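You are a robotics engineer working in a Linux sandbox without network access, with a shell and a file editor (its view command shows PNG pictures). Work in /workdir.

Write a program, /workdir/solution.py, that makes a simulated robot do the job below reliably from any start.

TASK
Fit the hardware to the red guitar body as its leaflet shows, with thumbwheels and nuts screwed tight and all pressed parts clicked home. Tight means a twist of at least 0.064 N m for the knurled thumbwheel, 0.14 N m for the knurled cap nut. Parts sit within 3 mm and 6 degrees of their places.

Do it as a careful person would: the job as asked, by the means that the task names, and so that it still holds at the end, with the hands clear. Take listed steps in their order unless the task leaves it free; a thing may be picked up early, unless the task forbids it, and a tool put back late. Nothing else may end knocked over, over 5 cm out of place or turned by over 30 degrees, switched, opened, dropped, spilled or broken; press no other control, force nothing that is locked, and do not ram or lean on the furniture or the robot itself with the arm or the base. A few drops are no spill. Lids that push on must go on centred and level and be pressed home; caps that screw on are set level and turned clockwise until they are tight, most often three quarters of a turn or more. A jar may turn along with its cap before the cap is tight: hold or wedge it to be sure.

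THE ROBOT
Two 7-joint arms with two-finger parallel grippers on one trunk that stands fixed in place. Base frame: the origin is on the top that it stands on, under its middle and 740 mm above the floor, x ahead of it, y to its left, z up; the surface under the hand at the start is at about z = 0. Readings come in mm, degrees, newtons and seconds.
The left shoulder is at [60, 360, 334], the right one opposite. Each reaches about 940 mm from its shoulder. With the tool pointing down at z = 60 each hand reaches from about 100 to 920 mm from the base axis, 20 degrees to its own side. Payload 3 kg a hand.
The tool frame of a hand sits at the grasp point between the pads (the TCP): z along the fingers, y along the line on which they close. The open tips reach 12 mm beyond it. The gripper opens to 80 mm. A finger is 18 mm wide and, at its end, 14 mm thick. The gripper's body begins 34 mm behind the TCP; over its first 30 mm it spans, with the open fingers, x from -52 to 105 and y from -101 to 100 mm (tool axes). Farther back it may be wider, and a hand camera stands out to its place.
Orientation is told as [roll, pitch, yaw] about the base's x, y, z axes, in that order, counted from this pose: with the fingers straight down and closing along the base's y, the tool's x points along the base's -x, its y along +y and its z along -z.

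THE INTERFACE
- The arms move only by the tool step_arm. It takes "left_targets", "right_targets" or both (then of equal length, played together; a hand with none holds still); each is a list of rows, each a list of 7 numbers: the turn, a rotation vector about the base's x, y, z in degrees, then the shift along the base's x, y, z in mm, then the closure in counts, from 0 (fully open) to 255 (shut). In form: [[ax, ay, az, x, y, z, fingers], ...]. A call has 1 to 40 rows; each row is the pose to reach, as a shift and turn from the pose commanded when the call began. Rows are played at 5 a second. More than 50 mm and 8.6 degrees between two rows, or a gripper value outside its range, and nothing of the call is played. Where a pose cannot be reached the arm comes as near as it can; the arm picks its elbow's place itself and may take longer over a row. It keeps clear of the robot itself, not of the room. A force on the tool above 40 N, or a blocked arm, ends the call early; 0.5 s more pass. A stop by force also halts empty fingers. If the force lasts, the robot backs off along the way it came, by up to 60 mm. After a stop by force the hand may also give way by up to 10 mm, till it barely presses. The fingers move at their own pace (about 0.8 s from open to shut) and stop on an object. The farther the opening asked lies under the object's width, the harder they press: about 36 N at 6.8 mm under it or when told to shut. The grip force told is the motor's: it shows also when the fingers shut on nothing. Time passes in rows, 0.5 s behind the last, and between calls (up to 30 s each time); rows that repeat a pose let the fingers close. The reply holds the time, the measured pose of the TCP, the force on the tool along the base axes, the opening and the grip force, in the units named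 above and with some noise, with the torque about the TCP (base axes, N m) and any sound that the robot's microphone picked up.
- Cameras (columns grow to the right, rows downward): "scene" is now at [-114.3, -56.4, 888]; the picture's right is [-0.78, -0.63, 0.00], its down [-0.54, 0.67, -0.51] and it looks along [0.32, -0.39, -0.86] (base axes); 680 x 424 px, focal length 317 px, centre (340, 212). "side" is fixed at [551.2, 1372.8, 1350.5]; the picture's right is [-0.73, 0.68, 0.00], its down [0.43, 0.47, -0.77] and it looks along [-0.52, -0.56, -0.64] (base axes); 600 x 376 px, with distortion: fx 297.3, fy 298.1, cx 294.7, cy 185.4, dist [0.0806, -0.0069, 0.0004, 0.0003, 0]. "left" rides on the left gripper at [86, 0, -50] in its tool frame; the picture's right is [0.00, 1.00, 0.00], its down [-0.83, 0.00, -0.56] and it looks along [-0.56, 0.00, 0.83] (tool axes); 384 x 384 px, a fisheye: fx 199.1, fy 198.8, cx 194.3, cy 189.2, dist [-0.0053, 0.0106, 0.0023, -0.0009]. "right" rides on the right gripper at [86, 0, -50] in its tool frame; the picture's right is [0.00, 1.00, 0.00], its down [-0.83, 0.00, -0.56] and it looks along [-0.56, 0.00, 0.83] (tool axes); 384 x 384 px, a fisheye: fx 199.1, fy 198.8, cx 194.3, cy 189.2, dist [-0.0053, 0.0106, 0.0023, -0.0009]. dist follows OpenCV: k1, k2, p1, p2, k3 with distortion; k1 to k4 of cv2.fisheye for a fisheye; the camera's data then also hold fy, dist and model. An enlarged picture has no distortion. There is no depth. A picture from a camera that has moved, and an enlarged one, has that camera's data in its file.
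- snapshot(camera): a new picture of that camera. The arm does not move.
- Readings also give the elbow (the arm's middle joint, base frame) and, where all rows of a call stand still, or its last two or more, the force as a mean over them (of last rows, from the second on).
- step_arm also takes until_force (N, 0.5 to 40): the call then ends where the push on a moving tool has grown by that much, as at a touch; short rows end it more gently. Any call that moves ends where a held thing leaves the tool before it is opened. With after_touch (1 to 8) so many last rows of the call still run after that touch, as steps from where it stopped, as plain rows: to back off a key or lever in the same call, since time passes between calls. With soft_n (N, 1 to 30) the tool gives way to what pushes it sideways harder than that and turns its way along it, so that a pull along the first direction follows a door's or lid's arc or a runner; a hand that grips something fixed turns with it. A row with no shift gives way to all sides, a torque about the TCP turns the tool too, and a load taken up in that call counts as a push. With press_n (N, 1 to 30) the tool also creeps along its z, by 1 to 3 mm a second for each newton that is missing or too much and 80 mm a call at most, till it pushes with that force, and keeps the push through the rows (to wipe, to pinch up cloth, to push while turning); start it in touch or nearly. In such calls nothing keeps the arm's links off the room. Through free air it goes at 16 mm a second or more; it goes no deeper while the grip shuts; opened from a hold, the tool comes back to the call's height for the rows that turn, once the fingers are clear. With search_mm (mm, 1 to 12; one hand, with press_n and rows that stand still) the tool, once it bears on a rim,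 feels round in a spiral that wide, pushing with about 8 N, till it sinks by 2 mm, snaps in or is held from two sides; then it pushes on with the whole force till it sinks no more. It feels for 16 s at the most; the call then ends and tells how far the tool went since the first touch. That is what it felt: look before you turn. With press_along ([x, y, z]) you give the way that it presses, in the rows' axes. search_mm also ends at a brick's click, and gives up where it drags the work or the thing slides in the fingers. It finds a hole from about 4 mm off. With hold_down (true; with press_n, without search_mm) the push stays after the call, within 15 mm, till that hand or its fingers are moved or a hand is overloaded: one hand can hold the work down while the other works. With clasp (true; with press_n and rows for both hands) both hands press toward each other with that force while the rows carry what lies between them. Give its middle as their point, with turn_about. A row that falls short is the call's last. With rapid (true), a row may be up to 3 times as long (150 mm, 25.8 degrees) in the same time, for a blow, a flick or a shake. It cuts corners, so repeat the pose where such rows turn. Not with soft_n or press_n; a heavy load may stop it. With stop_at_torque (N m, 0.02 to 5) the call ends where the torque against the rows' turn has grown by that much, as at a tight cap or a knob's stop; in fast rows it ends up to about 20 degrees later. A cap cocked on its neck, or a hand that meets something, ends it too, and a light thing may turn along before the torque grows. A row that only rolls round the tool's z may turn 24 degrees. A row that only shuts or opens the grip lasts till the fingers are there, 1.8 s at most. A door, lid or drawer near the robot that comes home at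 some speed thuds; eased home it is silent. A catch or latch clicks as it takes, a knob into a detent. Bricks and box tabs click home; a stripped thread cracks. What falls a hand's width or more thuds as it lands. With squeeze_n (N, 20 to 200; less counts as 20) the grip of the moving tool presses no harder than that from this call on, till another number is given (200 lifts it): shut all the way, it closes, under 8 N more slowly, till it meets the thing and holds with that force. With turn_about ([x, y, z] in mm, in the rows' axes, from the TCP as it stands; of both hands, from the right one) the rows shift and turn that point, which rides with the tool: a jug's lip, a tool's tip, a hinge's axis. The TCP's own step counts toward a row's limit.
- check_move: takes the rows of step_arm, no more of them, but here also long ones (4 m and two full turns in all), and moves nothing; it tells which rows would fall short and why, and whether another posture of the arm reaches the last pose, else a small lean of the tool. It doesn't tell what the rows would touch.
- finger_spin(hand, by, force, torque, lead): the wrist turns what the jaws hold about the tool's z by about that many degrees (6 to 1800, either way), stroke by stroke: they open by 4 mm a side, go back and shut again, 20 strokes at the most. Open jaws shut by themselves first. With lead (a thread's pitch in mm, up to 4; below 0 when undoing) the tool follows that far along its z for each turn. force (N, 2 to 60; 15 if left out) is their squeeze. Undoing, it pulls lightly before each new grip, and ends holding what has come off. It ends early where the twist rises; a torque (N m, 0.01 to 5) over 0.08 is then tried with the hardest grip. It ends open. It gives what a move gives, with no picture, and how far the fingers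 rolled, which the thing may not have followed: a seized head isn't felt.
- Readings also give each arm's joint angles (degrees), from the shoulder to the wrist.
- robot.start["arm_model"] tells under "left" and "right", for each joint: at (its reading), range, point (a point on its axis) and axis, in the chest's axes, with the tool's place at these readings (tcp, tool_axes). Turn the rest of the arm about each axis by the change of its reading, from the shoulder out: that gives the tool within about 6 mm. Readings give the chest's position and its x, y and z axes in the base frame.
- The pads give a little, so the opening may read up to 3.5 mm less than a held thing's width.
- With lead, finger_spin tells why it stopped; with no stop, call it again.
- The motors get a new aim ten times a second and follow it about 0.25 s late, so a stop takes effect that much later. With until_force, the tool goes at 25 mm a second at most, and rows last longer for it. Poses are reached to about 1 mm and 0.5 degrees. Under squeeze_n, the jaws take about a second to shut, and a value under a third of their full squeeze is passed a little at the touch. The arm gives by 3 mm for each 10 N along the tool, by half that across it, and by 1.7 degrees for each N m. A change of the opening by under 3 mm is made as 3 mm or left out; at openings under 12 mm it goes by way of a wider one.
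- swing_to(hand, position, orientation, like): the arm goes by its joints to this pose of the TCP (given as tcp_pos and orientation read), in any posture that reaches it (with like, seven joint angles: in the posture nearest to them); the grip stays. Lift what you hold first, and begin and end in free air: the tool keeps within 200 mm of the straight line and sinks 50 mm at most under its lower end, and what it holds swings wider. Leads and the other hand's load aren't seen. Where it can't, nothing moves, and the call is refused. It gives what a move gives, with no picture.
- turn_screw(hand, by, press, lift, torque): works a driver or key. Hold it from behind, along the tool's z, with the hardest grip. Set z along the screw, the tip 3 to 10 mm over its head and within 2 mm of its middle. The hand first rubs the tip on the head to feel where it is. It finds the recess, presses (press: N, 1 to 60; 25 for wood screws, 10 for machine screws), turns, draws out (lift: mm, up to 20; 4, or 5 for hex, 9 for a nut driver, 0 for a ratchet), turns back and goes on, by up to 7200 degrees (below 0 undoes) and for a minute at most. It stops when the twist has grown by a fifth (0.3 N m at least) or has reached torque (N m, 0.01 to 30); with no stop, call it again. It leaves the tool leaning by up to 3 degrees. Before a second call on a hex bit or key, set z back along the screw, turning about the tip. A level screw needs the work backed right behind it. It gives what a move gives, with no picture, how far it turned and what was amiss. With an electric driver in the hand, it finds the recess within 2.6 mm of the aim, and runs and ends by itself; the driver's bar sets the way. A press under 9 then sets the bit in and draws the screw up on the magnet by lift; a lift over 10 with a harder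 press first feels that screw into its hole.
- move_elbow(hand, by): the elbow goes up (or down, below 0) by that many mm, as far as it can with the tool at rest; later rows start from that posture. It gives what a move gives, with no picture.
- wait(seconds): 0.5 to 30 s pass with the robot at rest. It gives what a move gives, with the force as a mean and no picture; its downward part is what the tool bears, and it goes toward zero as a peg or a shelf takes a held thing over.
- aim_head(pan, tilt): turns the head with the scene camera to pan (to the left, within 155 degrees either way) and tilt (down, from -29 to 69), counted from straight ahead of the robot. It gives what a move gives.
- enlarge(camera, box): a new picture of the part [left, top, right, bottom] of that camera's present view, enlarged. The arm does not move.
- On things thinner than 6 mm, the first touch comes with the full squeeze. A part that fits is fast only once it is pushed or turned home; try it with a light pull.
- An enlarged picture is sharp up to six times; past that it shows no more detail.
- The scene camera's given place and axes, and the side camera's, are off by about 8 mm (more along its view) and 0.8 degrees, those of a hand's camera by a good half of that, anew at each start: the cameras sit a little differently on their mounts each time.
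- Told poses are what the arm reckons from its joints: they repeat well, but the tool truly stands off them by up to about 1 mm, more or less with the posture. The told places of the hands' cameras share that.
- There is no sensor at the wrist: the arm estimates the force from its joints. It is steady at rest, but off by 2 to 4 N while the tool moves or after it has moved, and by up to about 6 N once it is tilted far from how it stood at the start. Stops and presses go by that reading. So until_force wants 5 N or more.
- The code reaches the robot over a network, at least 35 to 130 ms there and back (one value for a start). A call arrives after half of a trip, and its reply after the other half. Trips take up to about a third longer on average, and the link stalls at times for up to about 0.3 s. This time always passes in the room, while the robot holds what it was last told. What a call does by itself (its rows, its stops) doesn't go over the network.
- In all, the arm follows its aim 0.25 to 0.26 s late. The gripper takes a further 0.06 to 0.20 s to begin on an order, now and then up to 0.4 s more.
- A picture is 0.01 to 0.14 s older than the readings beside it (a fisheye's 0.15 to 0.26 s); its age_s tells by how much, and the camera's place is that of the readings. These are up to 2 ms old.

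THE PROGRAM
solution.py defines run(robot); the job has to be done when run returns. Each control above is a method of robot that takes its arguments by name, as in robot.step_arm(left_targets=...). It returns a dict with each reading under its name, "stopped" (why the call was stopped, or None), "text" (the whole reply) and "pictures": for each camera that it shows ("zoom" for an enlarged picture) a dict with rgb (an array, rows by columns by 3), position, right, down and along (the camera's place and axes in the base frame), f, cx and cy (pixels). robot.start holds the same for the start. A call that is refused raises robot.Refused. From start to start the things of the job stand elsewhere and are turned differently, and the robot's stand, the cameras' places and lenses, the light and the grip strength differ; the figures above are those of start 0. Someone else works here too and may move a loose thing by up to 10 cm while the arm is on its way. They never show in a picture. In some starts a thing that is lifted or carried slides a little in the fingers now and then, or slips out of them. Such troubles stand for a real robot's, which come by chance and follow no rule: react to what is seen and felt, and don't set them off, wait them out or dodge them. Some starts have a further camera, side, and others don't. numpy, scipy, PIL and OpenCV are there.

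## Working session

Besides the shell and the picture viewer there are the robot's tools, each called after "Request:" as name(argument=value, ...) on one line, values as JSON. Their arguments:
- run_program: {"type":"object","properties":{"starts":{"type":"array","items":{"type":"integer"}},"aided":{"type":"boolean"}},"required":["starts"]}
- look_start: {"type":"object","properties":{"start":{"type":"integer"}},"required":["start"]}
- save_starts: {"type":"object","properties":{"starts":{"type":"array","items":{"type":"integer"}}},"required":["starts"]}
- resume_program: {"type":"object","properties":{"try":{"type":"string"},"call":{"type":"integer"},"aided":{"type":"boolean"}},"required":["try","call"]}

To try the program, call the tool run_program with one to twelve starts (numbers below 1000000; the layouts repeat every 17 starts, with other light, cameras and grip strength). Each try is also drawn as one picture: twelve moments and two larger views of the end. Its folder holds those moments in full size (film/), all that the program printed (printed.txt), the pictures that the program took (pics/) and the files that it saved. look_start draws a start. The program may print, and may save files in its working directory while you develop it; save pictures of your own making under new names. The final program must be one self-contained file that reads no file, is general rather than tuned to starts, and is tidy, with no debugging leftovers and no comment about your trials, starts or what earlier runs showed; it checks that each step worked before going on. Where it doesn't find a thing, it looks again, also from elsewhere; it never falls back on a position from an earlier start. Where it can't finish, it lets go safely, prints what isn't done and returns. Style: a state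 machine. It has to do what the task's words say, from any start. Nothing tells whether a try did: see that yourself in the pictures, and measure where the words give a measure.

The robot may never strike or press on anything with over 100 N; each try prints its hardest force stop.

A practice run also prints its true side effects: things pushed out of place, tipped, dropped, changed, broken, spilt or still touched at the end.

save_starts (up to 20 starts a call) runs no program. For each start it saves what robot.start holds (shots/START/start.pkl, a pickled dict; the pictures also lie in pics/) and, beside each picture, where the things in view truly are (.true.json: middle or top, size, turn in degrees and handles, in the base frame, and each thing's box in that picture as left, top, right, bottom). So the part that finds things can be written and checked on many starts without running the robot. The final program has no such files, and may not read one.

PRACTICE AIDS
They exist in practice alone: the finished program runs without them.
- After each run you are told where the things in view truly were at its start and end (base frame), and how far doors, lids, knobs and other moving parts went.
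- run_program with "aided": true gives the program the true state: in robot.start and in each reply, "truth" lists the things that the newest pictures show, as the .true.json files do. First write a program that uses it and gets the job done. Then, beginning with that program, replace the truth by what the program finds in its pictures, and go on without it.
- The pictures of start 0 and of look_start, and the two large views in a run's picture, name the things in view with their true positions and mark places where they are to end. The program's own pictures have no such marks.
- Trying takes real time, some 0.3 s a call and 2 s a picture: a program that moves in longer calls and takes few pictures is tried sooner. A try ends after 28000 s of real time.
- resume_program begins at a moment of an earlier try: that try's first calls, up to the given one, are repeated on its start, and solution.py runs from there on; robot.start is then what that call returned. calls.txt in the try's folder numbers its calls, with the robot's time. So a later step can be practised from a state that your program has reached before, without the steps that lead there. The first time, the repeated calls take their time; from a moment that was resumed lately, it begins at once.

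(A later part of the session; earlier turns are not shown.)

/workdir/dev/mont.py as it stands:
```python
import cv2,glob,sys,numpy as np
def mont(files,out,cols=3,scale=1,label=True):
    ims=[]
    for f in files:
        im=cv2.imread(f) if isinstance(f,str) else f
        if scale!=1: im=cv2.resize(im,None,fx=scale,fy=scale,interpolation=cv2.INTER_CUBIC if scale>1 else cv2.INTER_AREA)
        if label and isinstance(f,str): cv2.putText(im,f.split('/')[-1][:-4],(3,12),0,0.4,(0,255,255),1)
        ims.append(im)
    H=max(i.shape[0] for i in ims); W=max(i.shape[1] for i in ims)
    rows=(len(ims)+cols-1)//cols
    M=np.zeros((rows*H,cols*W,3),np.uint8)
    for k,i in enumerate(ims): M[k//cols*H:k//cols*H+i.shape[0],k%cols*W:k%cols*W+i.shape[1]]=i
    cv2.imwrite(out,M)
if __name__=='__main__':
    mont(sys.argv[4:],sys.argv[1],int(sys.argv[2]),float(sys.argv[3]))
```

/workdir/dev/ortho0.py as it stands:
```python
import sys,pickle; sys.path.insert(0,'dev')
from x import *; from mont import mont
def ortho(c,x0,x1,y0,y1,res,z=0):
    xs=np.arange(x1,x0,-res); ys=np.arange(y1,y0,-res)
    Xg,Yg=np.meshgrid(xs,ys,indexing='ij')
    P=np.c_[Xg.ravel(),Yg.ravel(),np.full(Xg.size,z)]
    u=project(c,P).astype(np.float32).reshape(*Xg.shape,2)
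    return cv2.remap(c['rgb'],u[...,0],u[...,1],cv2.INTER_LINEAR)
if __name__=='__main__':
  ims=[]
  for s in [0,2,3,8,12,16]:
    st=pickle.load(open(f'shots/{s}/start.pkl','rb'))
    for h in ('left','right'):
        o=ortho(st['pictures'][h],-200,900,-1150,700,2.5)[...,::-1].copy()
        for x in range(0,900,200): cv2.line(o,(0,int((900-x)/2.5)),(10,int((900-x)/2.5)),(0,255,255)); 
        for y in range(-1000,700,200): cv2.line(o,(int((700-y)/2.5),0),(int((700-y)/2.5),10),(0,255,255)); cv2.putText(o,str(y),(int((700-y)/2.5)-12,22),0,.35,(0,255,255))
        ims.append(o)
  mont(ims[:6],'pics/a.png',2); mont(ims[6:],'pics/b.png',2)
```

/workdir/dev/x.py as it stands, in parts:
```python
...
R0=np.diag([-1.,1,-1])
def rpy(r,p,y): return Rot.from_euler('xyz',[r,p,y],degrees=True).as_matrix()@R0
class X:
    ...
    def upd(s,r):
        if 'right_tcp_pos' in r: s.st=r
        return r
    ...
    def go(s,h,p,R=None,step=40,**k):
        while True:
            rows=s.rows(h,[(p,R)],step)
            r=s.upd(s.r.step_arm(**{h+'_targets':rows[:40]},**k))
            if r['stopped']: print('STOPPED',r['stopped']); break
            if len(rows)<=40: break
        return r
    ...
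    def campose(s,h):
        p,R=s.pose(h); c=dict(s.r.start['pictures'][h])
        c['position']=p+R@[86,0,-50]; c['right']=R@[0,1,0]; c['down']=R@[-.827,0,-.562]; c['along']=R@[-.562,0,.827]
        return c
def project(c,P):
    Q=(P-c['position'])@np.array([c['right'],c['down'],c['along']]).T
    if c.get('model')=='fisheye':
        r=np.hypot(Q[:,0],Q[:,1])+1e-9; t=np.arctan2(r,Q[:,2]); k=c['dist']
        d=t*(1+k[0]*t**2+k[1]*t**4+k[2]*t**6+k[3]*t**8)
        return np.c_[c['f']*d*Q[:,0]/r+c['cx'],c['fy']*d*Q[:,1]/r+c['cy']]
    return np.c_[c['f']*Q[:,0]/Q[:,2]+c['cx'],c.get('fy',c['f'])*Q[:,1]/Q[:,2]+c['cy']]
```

View /workdir/pics/a.png

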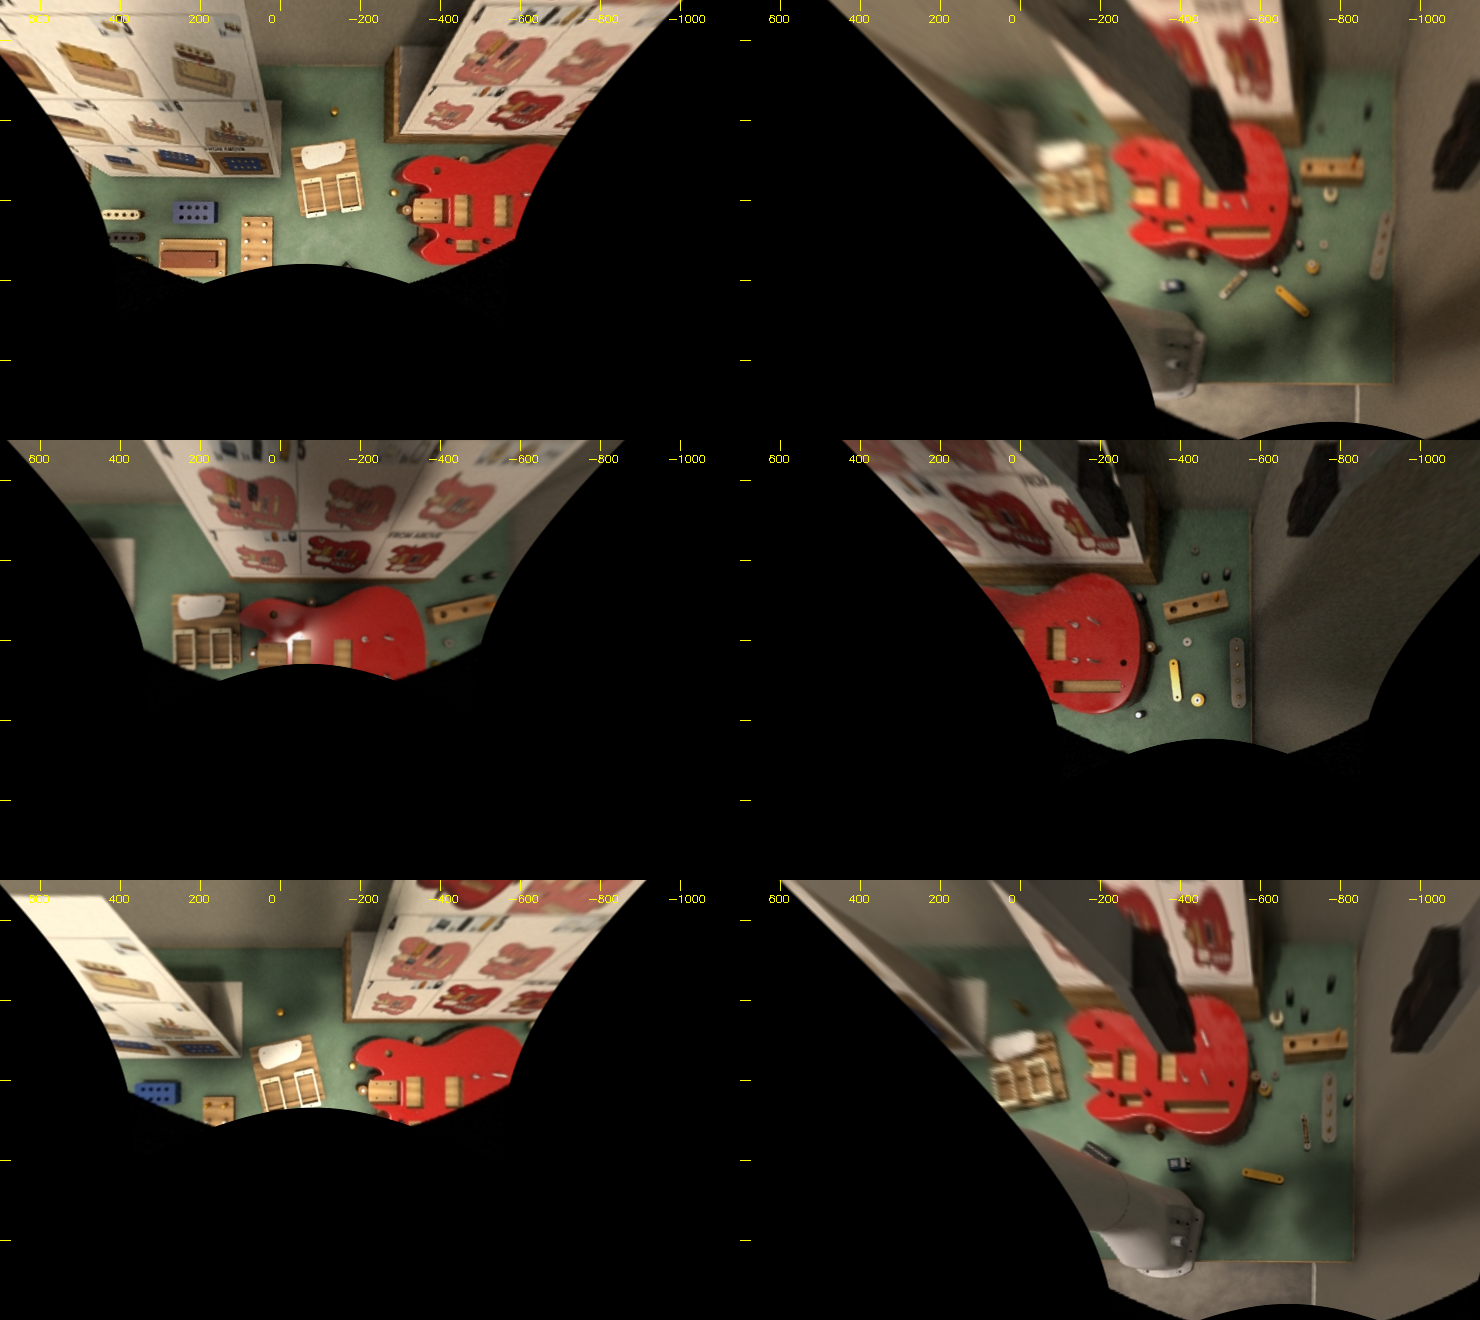

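View /workdir/pics/b.png

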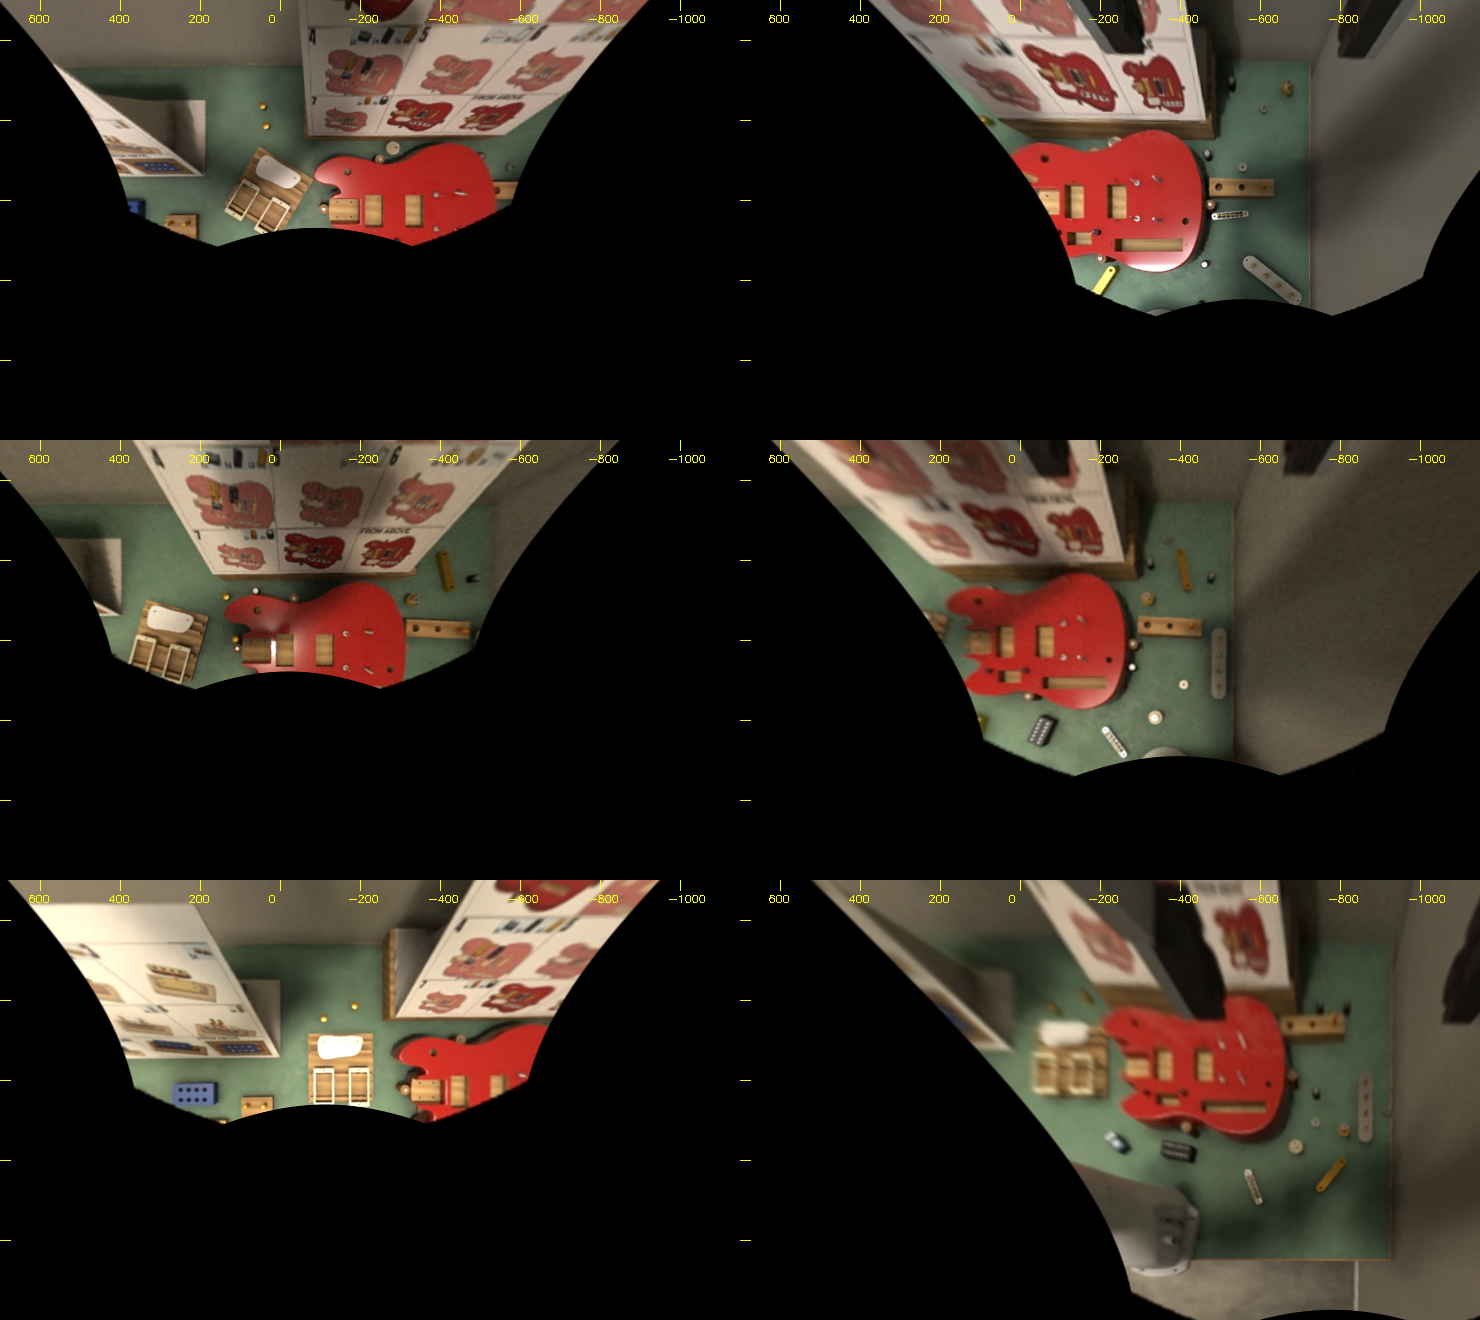

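Request:
save_starts(starts=[17,19,20,34,1003,500015])

```text
shots/17: start.pkl, pics/000_scene.true.json, pics/000_right.true.json, pics/000_left.true.json, pics/000_side.true.json
shots/19: start.pkl, pics/000_scene.true.json, pics/000_right.true.json, pics/000_left.true.json, pics/000_side.true.json
shots/20: start.pkl, pics/000_scene.true.json, pics/000_right.true.json, pics/000_left.true.json, pics/000_side.true.json
shots/34: start.pkl, pics/000_scene.true.json, pics/000_right.true.json, pics/000_left.true.json, pics/000_side.true.json
shots/1003: start.pkl, pics/000_scene.true.json, pics/000_right.true.json, pics/000_left.true.json, pics/000_side.true.json
shots/500015: start.pkl, pics/000_scene.true.json, pics/000_right.true.json, pics/000_left.true.json, pics/000_side.true.json
```

View /workdir/pics/a.png

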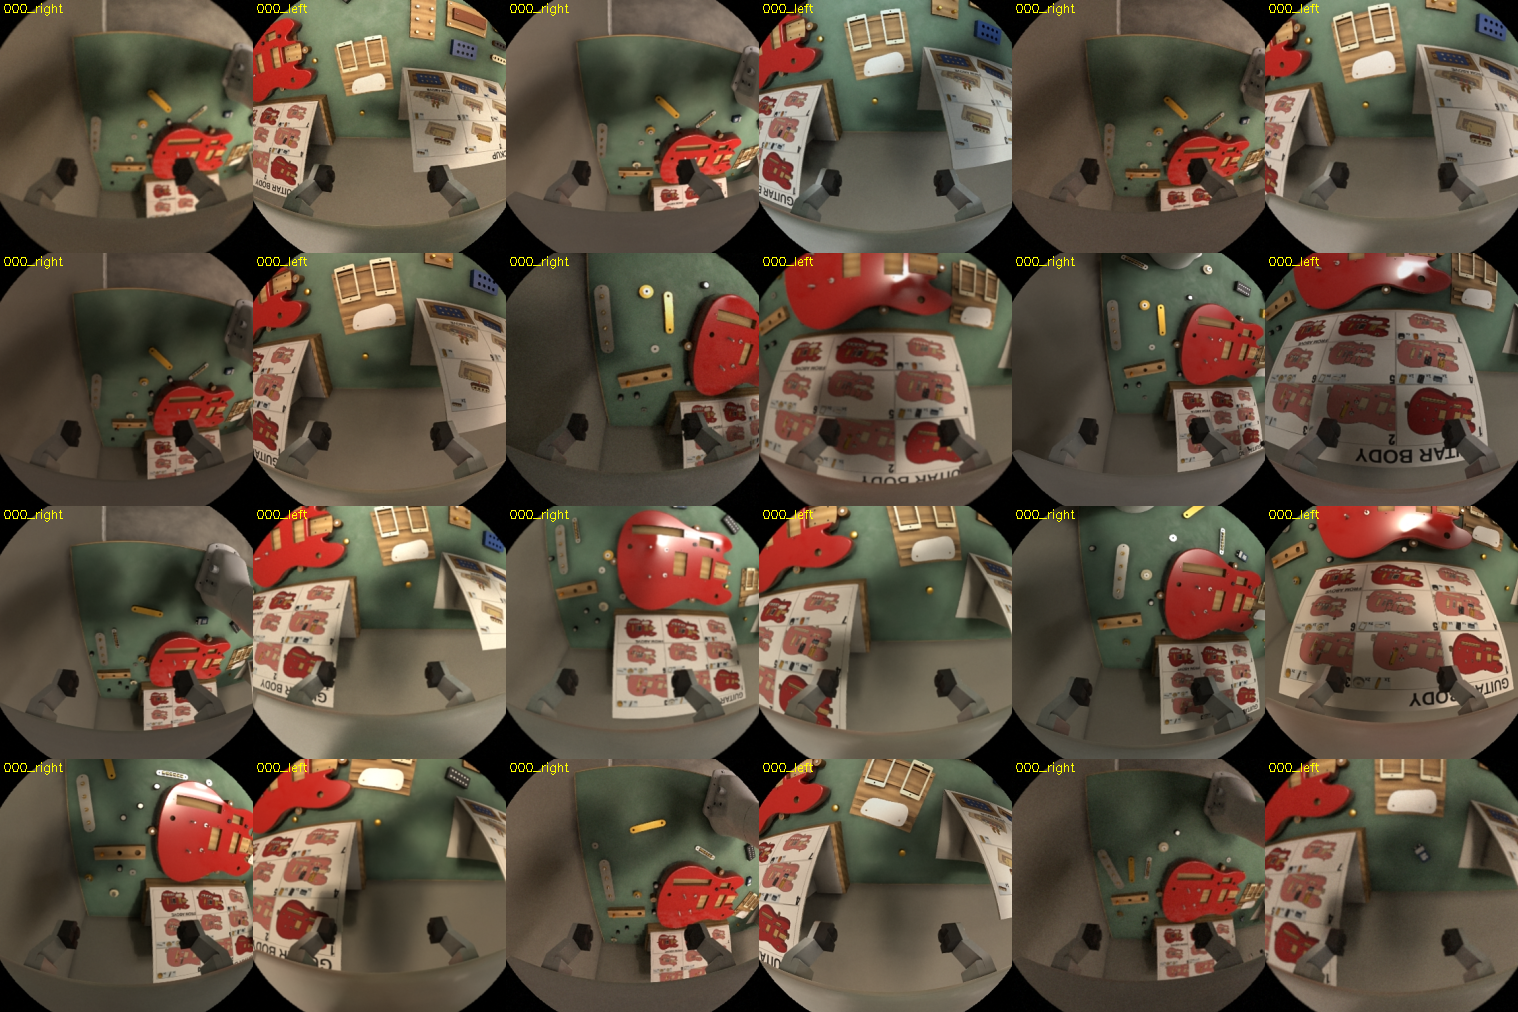

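```bash
cd /workdir
cat > solution.py <<'E'
import sys,os,time,pickle
sys.path.insert(0,'/workdir/dev')
from x import *
def run(robot):
    x=X(robot); D=[]
    def shot(h,box,tag):
        x.upd(robot.wait(seconds=0.5))
        r=robot.enlarge(camera=h,box=box); D.append(dict(tag=tag,h=h,pic=r['pictures']['zoom'],st={k:v for k,v in x.st.items() if k!='pictures'}))
    def zoomP(h,P,half,tag):
        u=project(x.campose(h),np.array([P],float))[0]
        shot(h,[int(np.clip(v,0,384)) for v in (u[0]-half,u[1]-half,u[0]+half,u[1]+half)],tag)
    def at(h,P,fw,z,yaw):
        R=rpy(0,0,yaw); f=-R[:,0]; P=np.array(P,float)
        x.go(h,[*(P[:2]+f[:2]*(86-fw)),z],R)
    x.go('left',[435,400,354])
    x.go('right',[430,-130,250],rpy(0,0,0))
    for P,yaw,fw,z,half in [((380,-130),0,60,330,110),((380,-130),60,100,300,110),((380,-130),120,100,280,110),((380,-130),-60,100,300,110),((380,-130),-120,100,280,110),
        ((380,-20),0,70,170,70),((380,-20),80,100,160,70),((380,-20),-80,100,160,70),
        ((380,-130),-80,100,160,70),((380,-130),0,70,170,70),((380,-130),80,100,160,70),
        ((380,-230),80,100,160,70),((380,-230),0,70,170,70),((380,-230),-80,100,160,70),
        ((295,-230),-60,60,160,70),((295,-150),0,20,160,70),((310,-50),60,60,160,70),((450,10),0,70,160,70)]:
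        at('right',P,fw,z,yaw); zoomP('right',[*P,45],half,'g')
    at('right',(385,-215),140,100,0); zoomP('right',[385,-215,55],45,'posts'); zoomP('right',[345,-195,55],18,'posts'); zoomP('right',[345,-235,55],18,'posts')
    at('right',(310,-80),130,100,0); zoomP('right',[310,-105,50],18,'spacer'); zoomP('right',[310,-65,45],45,'spacer')
    x.go('right',[400,-300,250],rpy(0,0,0)); shot('right',[60,60,324,324],'leaf')
    x.go('right',[380,-130,330],rpy(0,0,0)); shot('right',[60,60,324,324],'leaf')
    x.go('right',[380,100,330],rpy(0,0,-30)); shot('right',[60,60,324,324],'leaf')
    x.go('right',[380,-300,330],rpy(0,0,0))
    at('left',(298,195),0,130,0); shot('left',[60,0,324,264],'nut')
    pickle.dump(D,open('D.pkl','wb'))
    x.go('left',[435,400,354])
    d=np.array([.6,0,-.8]); z=np.array([0,1.,0])
    for k,xa in enumerate([d,np.cross(z,d),-d]):
        R=np.c_[xa,np.cross(z,xa),z]; e=Rot.from_matrix(R@R0).as_euler('xyz',degrees=True)
        try:
            x.upd(robot.swing_to(hand='right',position=[230,30,450],orientation=e.tolist()))
        except robot.Refused as ex: print(ex); continue
        c=robot.snapshot(camera='scene')['pictures']['scene']
        for off,half in ((-80,110),(-15,45)):
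            u=project(c,np.array([[230,30+off,450.]]))[0]
            shot('scene',[int(v) for v in (u[0]-half,max(0,u[1]-half),u[0]+half,u[1]+half)],'hand')
    pickle.dump(D,open('D.pkl','wb'))
E
```

```text
(no output)
```

Request:
run_program(starts=[2])

```text
start 2: the program ran to its end; ended at 118 s after 100 calls; force stops 0; side effects: none; picture: runs/009_start2/film.png
truly, at the start (base frame, mm): gold pickup middle [203.0, 67.0, 10.0], turned 9.0 degrees; black pickup middle [144.0, -94.0, 10.0], turned 173.0 degrees; preamp battery middle [132.0, 50.0, 9.0], turned -137.0 degrees; guitar bridge middle [115.0, -474.0, 8.0], turned 150.0 degrees; gold tailpiece middle [304.0, -390.0, 7.0], turned 97.0 degrees; cream pickup ring middle [387.0, 212.0, 18.0], turned -88.0 degrees; cream pickup ring middle [389.0, 128.0, 18.0], turned -88.0 degrees; white pickguard middle [484.0, 175.0, 16.0], turned -88.0 degrees; four-pot control panel middle [321.0, -540.0, 15.0], turned -178.0 degrees; black control knob middle [221.0, -304.0, 9.0], turned 152.0 degrees; black control knob middle [565.0, -516.0, 9.0], turned -4.0 degrees; black control knob middle [505.0, -306.0, 9.0], turned 44.0 degrees; black control knob middle [556.0, -463.0, 9.0], turned 38.0 degrees; toggle switch middle [115.0, -248.0, 19.0], turned -108.0 degrees; orange switch cap middle [492.0, -489.0, 31.0], turned -77.0 degrees; gold output jack middle [256.0, -444.0, 13.0], turned -15.0 degrees
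truly, at the end (base frame, mm): gold pickup middle [203.0, 67.0, 10.0], turned 9.0 degrees; black pickup middle [144.0, -94.0, 10.0], turned 173.0 degrees; preamp battery middle [132.0, 50.0, 9.0], turned -137.0 degrees; guitar bridge middle [115.0, -474.0, 8.0], turned 150.0 degrees; gold tailpiece middle [304.0, -390.0, 7.0], turned 97.0 degrees; cream pickup ring middle [387.0, 212.0, 18.0], turned -88.0 degrees; cream pickup ring middle [389.0, 128.0, 18.0], turned -88.0 degrees; white pickguard middle [484.0, 175.0, 16.0], turned -88.0 degrees; four-pot control panel middle [321.0, -540.0, 15.0], turned -178.0 degrees; black control knob middle [221.0, -304.0, 9.0], turned 152.0 degrees; black control knob middle [565.0, -516.0, 9.0], turned -4.0 degrees; black control knob middle [556.0, -463.0, 9.0], turned 38.0 degrees; toggle switch middle [115.0, -248.0, 19.0], turned -108.0 degrees; orange switch cap middle [492.0, -489.0, 31.0], turned -77.0 degrees; gold output jack middle [256.0, -444.0, 13.0], turned -15.0 degrees; knurled thumbwheel middle [399.0, -418.0, 4.0], turned 13.0 degrees
```

```bash
cd /workdir; python3 - <<'E'
import sys,pickle; sys.path.insert(0,'dev')
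from mont import mont
import cv2
D=pickle.load(open('runs/009_start2/D.pkl','rb'))
im=lambda d: d['pic']['rgb'][...,::-1].copy()
mont([im(d) for d in D if d['tag']=='g'],'pics/a.png',6,0.66)
mont([im(d) for d in D if d['tag'] in('posts','spacer','leaf','nut')],'pics/b.png',3,1)
mont([im(d) for d in D if d['tag']=='hand'],'pics/c.png',2,1)
E
```

```text
(no output)
```

View /workdir/pics/a.png

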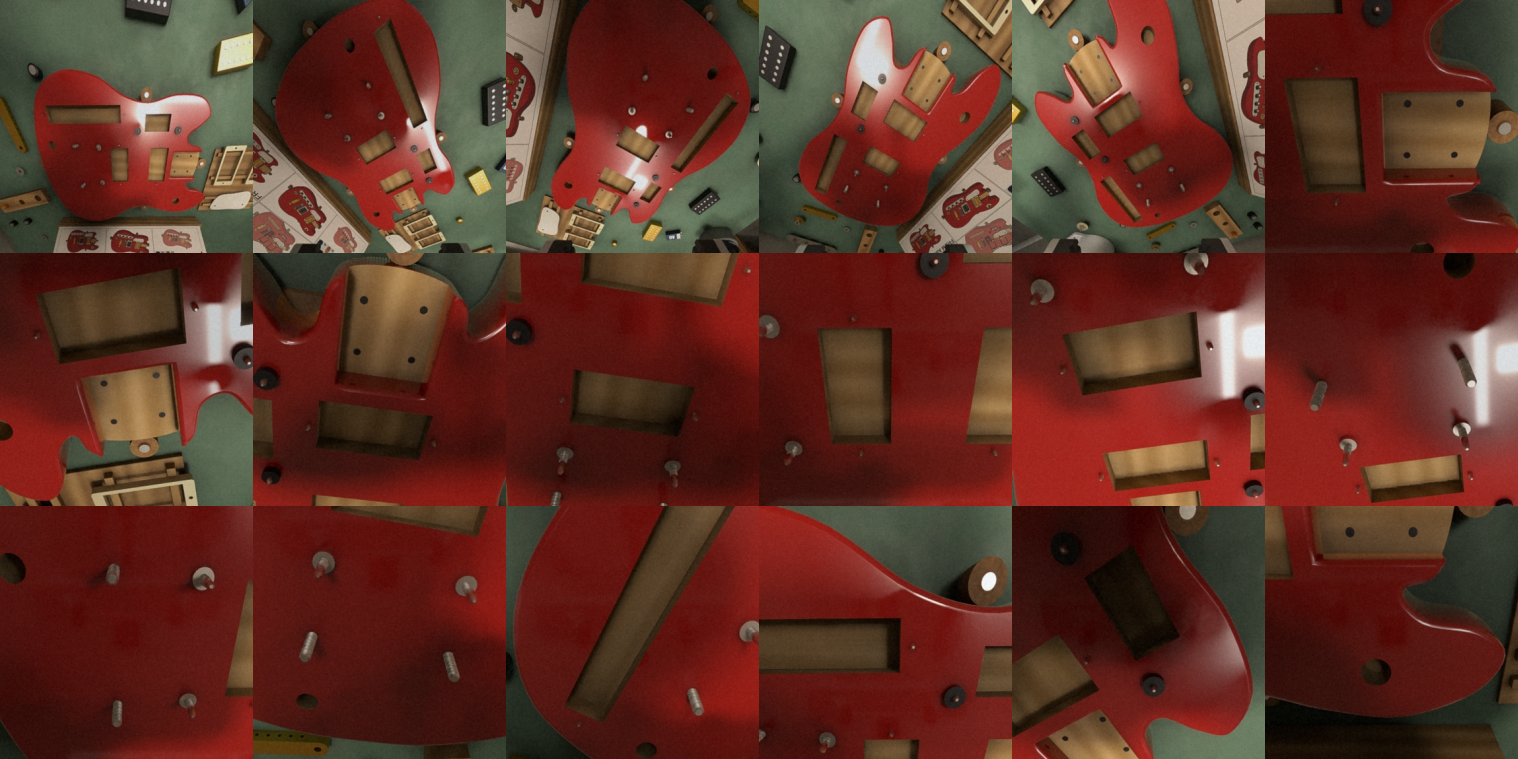

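View /workdir/pics/b.png

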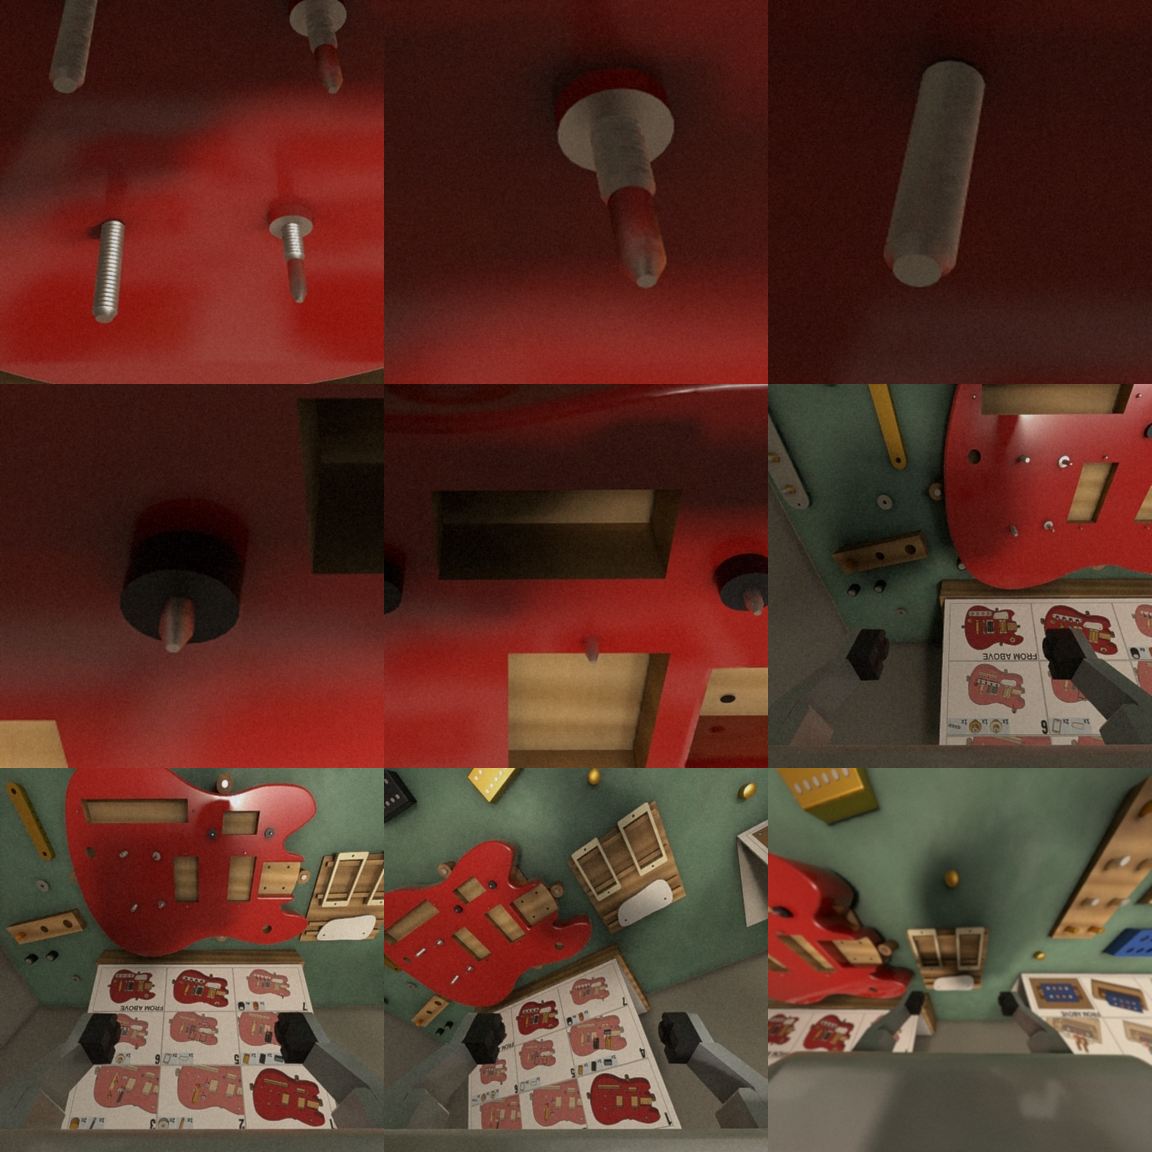

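View /workdir/pics/c.png

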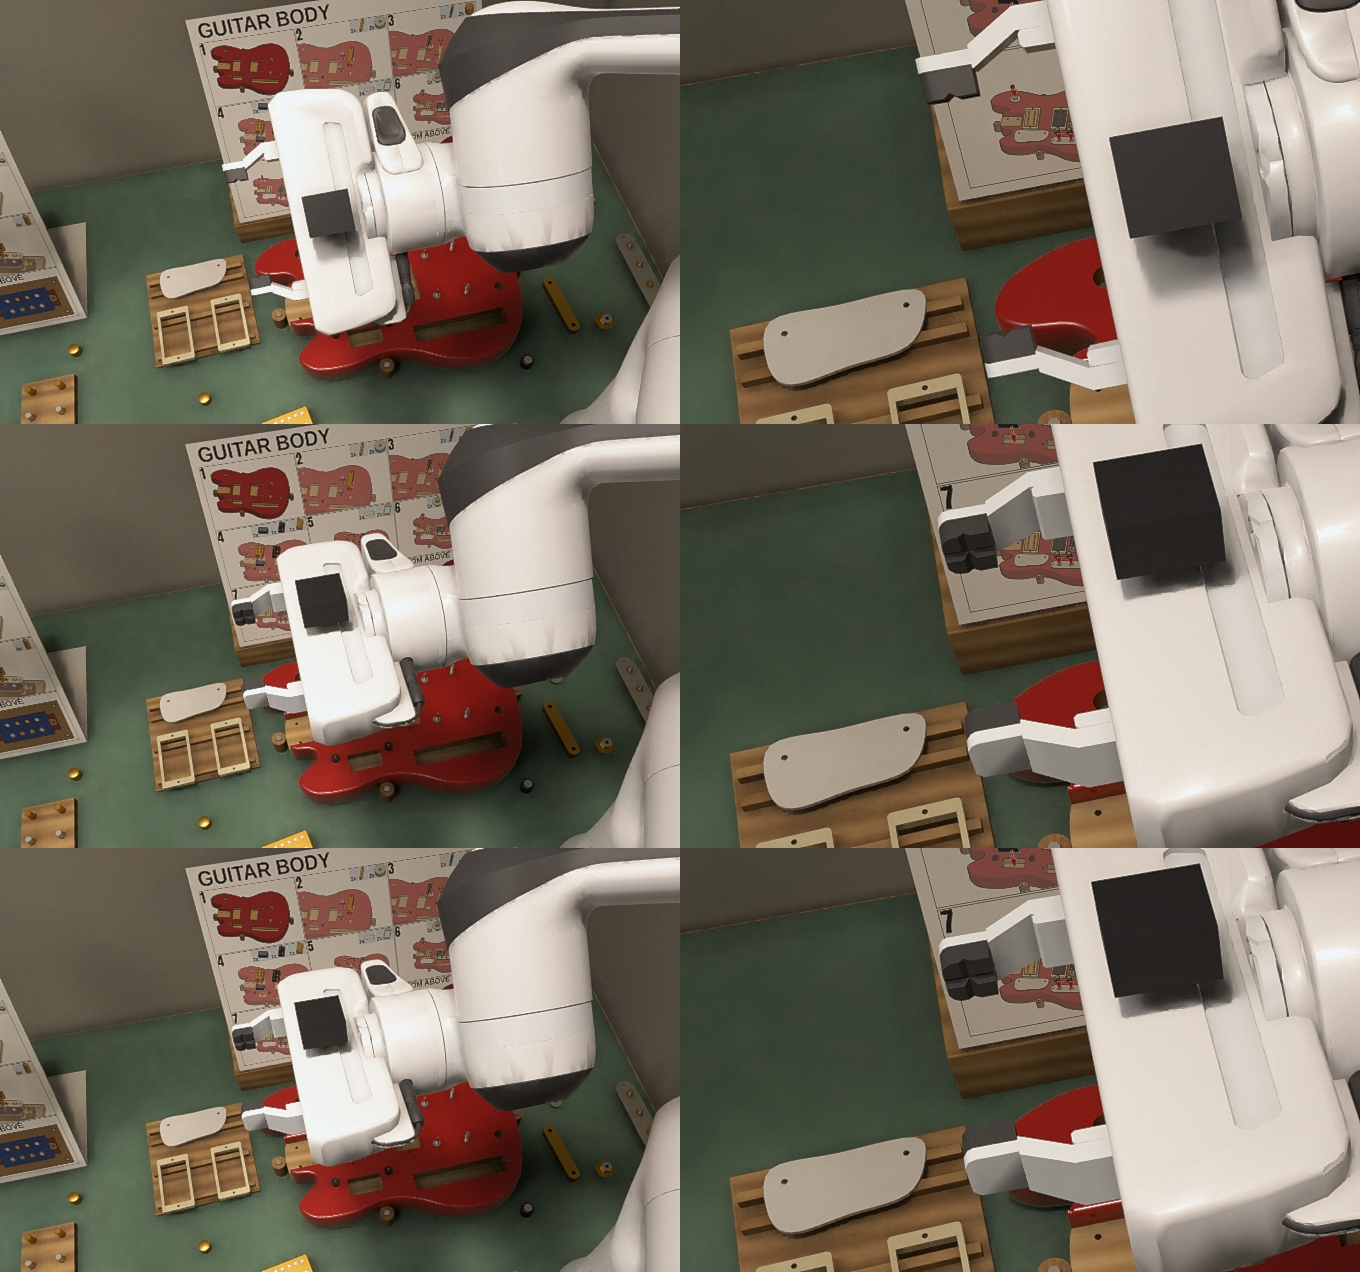

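```bash
cd /workdir; tail -22 runs/009_start2/calls.txt; python3 - <<'E'
import sys,pickle; sys.path.insert(0,'dev')
from x import *
D=pickle.load(open('runs/009_start2/D.pkl','rb'))
for d in D:
    s=d['st']; h=d['h'] if d['h']!='scene' else 'right'
    R=rpy(*s[h+'_orientation']); c=d['pic']
    print(d['tag'],s[h+'_tcp_pos'],s[h+'_orientation'],s[h+'_joint angles'], np.round(R.T@(c['position']-s[h+'_tcp_pos']),2), np.round(R.T@c['along'],4),s[h+'_ft_force'])
d=np.array([.6,0,-.8]); z=np.array([0,1.,0])
for k,xa in enumerate([d,np.cross(z,d),-d]):
    R=np.c_[xa,np.cross(z,xa),z]; print(Rot.from_matrix(R@R0).as_euler('xyz',degrees=True))
E
```

```text
79 99.3 s step_arm
80 100.4 s wait
81 100.5 s enlarge
82 102.8 s step_arm
83 107.2 s swing_to
84 107.4 s snapshot
85 108.5 s wait
86 108.6 s enlarge
87 109.7 s wait
88 109.9 s enlarge
89 111.8 s swing_to
90 111.9 s snapshot
91 113.0 s wait
92 113.2 s enlarge
93 114.3 s wait
94 114.4 s enlarge
95 115.6 s swing_to
96 115.7 s snapshot
97 116.8 s wait
98 117.0 s enlarge
99 118.1 s wait
100 118.2 s enlarge
g [406.1, -129.8, 329.7] [0.0, 0.0, 0.0] [29.6, -22.8, 3.8, 142.7, 1.7, 60.0, 32.3] [ 85.9  -0.1 -50.8] [-0.5624  0.0016  0.8268] [-0.3, 0.9, -0.1]
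g [373.3, -142.1, 300.2] [0.1, 0.1, 60.0] [39.4, -27.2, -4.5, 151.0, -2.4, 56.3, -23.3] [ 86.45  -0.12 -50.75] [-5.644e-01  5.000e-04  8.255e-01] [-1.0, 0.9, -0.2]
g [387.5, -142.0, 279.9] [0.1, -0.1, 119.7] [50.5, -24.1, -16.8, 150.8, -8.4, 52.9, -79.5] [ 8.645e+01 -5.000e-02 -5.075e+01] [-5.631e-01 -4.000e-04  8.264e-01] [-0.6, 1.2, 0.5]
g [372.3, -118.6, 300.4] [-0.1, -0.3, -59.7] [21.3, -25.5, 16.0, 148.7, 7.9, 56.3, 91.1] [ 8.609e+01 -1.000e-02 -5.095e+01] [-5.606e-01  5.000e-04  8.281e-01] [1.0, 1.2, 0.2]
g [387.1, -118.0, 279.7] [-0.2, 0.2, -120.0] [-34.6, -51.5, 65.0, 145.0, 48.7, 71.3, 118.7] [ 8.616e+01 -5.000e-02 -5.090e+01] [-0.5606 -0.0013  0.8281] [0.4, 1.0, 0.2]
g [395.9, -19.4, 170.1] [0.2, 0.1, -0.1] [-53.4, -23.3, 100.6, 139.3, 36.0, 42.0, 19.9] [ 8.609e+01 -7.000e-02 -5.085e+01] [-0.562   0.0016  0.827 ] [0.0, 0.6, 0.4]
g [377.6, -34.3, 159.7] [0.1, -0.2, 80.1] [-58.4, -6.9, 105.5, 145.8, 12.8, 32.8, -43.7] [ 8.60e+01  7.00e-02 -5.08e+01] [-0.5649  0.      0.8252] [0.8, 2.1, -0.2]
g [378.0, -5.9, 160.1] [0.1, 0.1, -80.1] [-47.8, -40.4, 97.3, 137.8, 55.1, 51.6, 90.3] [ 8.607e+01  7.000e-02 -5.085e+01] [-5.609e-01  2.000e-04  8.278e-01] [-0.4, 0.1, 0.6]
g [377.1, -116.2, 160.0] [0.1, 0.0, -80.1] [-40.4, -38.1, 84.6, 151.7, 55.4, 48.2, 78.7] [ 86.13  -0.21 -50.9 ] [-5.597e-01 -1.000e-04  8.287e-01] [-0.1, 1.1, 0.3]
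g [396.1, -130.0, 169.7] [-0.1, 0.1, 0.1] [-36.4, -21.5, 75.5, 152.6, 34.7, 38.6, 9.4] [ 8.639e+01 -4.000e-02 -5.085e+01] [-0.562   0.0014  0.8272] [0.0, 0.5, 0.9]
g [377.6, -143.9, 160.3] [0.0, -0.1, 80.1] [-17.5, -14.6, 56.0, 158.1, 23.2, 32.2, -62.3] [ 8.609e+01 -2.000e-02 -5.085e+01] [-5.644e-01 -7.000e-04  8.255e-01] [0.4, 0.5, 0.6]
g [377.9, -243.3, 160.3] [0.0, -0.1, 80.1] [-17.2, -21.2, 43.9, 165.9, 27.8, 32.8, -79.3] [ 86.36   0.34 -50.75] [-5.646e-01 -6.000e-04  8.254e-01] [0.6, 0.7, 1.0]
g [396.3, -230.8, 169.8] [-0.3, 0.2, -0.1] [-33.8, -26.1, 61.9, 160.6, 37.7, 39.2, -5.4] [ 86.28   0.38 -51.  ] [-0.5619  0.0015  0.8272] [-1.7, 1.5, 0.7]
g [377.4, -215.9, 159.9] [0.0, 0.1, -80.0] [-40.1, -39.5, 74.8, 160.8, 56.4, 47.7, 65.1] [ 86.32  -0.13 -51.15] [-5.599e-01  8.000e-04  8.286e-01] [-0.3, 1.1, 0.5]
g [307.8, -252.5, 160.1] [0.3, 0.0, -60.1] [-24.3, -54.5, 66.8, 173.9, 63.3, 56.9, 42.3] [ 86.17  -0.13 -50.7 ] [-0.5604  0.001   0.8281] [0.2, 0.4, 0.6]
g [361.0, -149.8, 160.0] [-0.3, -0.1, -0.1] [-33.3, -36.0, 77.1, 157.9, 53.0, 45.5, -2.0] [ 8.651e+01 -2.000e-02 -5.075e+01] [-0.5622  0.002   0.8271] [-0.5, 1.0, 0.2]
g [322.9, -27.3, 160.1] [0.0, -0.1, 59.9] [-30.6, -24.3, 87.1, 149.3, 40.4, 39.3, -37.1] [ 86.02  -0.21 -50.55] [-5.634e-01  8.000e-04  8.262e-01] [-1.7, 0.1, 2.0]
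g [466.3, 9.5, 159.4] [0.1, 0.1, 0.3] [-69.6, -41.6, 108.9, 123.7, 51.4, 53.7, 8.1] [ 8.619e+01 -6.000e-02 -5.075e+01] [-0.5623  0.0017  0.827 ] [-1.0, 1.2, 0.0]
posts [331.1, -215.1, 100.5] [0.0, 0.1, -0.1] [-40.2, -29.1, 86.2, 167.0, 64.7, 32.5, -15.3] [ 8.619e+01  5.000e-02 -5.085e+01] [-0.5626  0.0016  0.8267] [-0.2, 0.7, 0.6]
posts [331.1, -215.1, 100.5] [0.0, 0.1, -0.1] [-40.2, -29.1, 86.2, 167.0, 64.7, 32.5, -15.3] [ 8.619e+01  5.000e-02 -5.075e+01] [-0.5625  0.0017  0.8268] [-0.1, 0.7, 0.6]
posts [331.1, -215.1, 100.5] [0.0, 0.1, -0.1] [-40.2, -29.1, 86.2, 167.0, 64.7, 32.5, -15.3] [ 8.619e+01  5.000e-02 -5.085e+01] [-0.5626  0.0017  0.8267] [-0.1, 0.6, 0.6]
spacer [265.9, -79.7, 100.0] [0.0, 0.1, -0.1] [-26.5, -34.1, 95.1, 159.6, 66.5, 37.6, 8.4] [ 8.619e+01 -5.000e-02 -5.065e+01] [-0.5623  0.0015  0.8269] [-0.4, 1.2, 0.4]
spacer [265.9, -79.7, 100.0] [0.0, 0.1, -0.1] [-26.5, -34.1, 95.1, 159.6, 66.5, 37.6, 8.4] [ 8.619e+01 -5.000e-02 -5.065e+01] [-0.5624  0.0014  0.8268] [-0.4, 1.2, 0.3]
leaf [399.7, -300.7, 249.8] [0.1, -0.3, 0.0] [-36.4, -42.6, 48.5, 159.3, 36.9, 57.8, -18.4] [ 86.13   0.09 -50.85] [-0.5629  0.001   0.8266] [0.5, 1.2, 1.0]
leaf [379.9, -129.4, 330.6] [-0.1, 0.1, 0.1] [-27.7, -48.9, 54.6, 143.2, 39.5, 74.8, 2.6] [ 86.09  -0.24 -50.65] [-0.562   0.0022  0.8271] [-0.9, 0.7, 0.6]
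leaf [380.3, 100.2, 329.2] [0.1, -0.1, -29.8] [-46.9, -48.8, 83.4, 112.5, 49.4, 79.9, 51.6] [ 8.613e+01 -8.000e-02 -5.095e+01] [-0.5615  0.002   0.8275] [0.5, 0.2, 0.6]
nut [383.9, 195.7, 130.1] [0.0, 0.0, 0.0] [28.6, -6.3, -1.8, 163.0, -0.5, 23.3, 27.3] [ 86.6  -0.4 -51. ] [-0.5623  0.0015  0.827 ] [0.5, 0.6, 1.2]
hand [230.1, 30.3, 450.3] [-90.0, -53.4, 179.8] [57.5, -45.4, 1.8, 162.6, 128.0, 40.9, -171.1] [-541.16    2.1   -47.43] [ 0.9779  0.1806 -0.1052] [0.3, 5.0, -1.6]
hand [230.2, 30.3, 450.3] [-90.0, -53.4, 179.8] [57.5, -45.4, 1.8, 162.6, 128.0, 40.9, -171.1] [-541.22    2.18  -47.43] [ 0.9779  0.1806 -0.1052] [0.4, 5.0, -1.6]
hand [230.3, 29.4, 452.8] [93.6, -83.3, -3.7] [65.1, -45.7, -5.0, 161.9, 128.2, 37.0, -131.7] [-390.4   372.59  -42.95] [ 0.8349 -0.5388 -0.1123] [-0.3, 3.9, 0.0]
hand [230.3, 29.4, 452.8] [93.6, -83.3, -3.7] [65.1, -45.7, -5.0, 161.9, 128.2, 37.0, -131.7] [-390.3   372.58  -42.95] [ 0.8349 -0.5388 -0.1123] [-0.3, 3.9, 0.0]
hand [231.0, 29.6, 452.9] [92.2, -80.6, -2.4] [65.5, -45.5, -5.4, 161.8, 128.3, 36.6, -129.3] [-372.03  391.18  -44.  ] [ 0.8086 -0.5778 -0.1106] [-0.1, 3.0, -0.4]
hand [231.0, 29.6, 452.9] [92.2, -80.6, -2.4] [65.5, -45.5, -5.4, 161.8, 128.3, 36.6, -129.3] [-372.03  391.18  -44.  ] [ 0.8086 -0.5778 -0.1106] [-0.1, 3.0, -0.4]
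[ -90.          -53.13010235 -180.        ]
[ 90.         -36.86989765   0.        ]
[90.         53.13010235  0.        ]
```

```bash
cd /workdir; cat > dev/grid.py <<'E'
import sys; sys.path.insert(0,'/workdir/dev')
from ortho0 import *
def gridded(c,x0,x1,y0,y1,res,z,step=20,gamma=0.7):
    o=ortho(c,x0,x1,y0,y1,res,z)[...,::-1]
    o=(255*(o/255.)**gamma).astype(np.uint8).copy()
    for x in np.arange(np.ceil(x0/step)*step,x1,step):
        r=int(round((x1-x)/res)); cv2.line(o,(0,r),(6,r),(0,255,255)); cv2.putText(o,'%g'%x,(8,r+4),0,.35,(0,255,255))
        for y in np.arange(np.ceil(y0/step)*step,y1,step):
            o[min(r,o.shape[0]-1),min(o.shape[1]-1,int(round((y1-y)/res)))]=(255,255,0)
    for y in np.arange(np.ceil(y0/step)*step,y1,step*2):
        k=int(round((y1-y)/res)); cv2.line(o,(k,0),(k,6),(0,255,255)); cv2.putText(o,'%g'%y,(k-12,18),0,.35,(0,255,255))
    return o
E
python3 - <<'E'
import sys,pickle; sys.path.insert(0,'dev')
from grid import *
D=pickle.load(open('runs/009_start2/D.pkl','rb'))
cv2.imwrite('pics/a.png',gridded(D[0]['pic'],200,560,-360,120,0.4,45))
E
```

```text
(no output)
```

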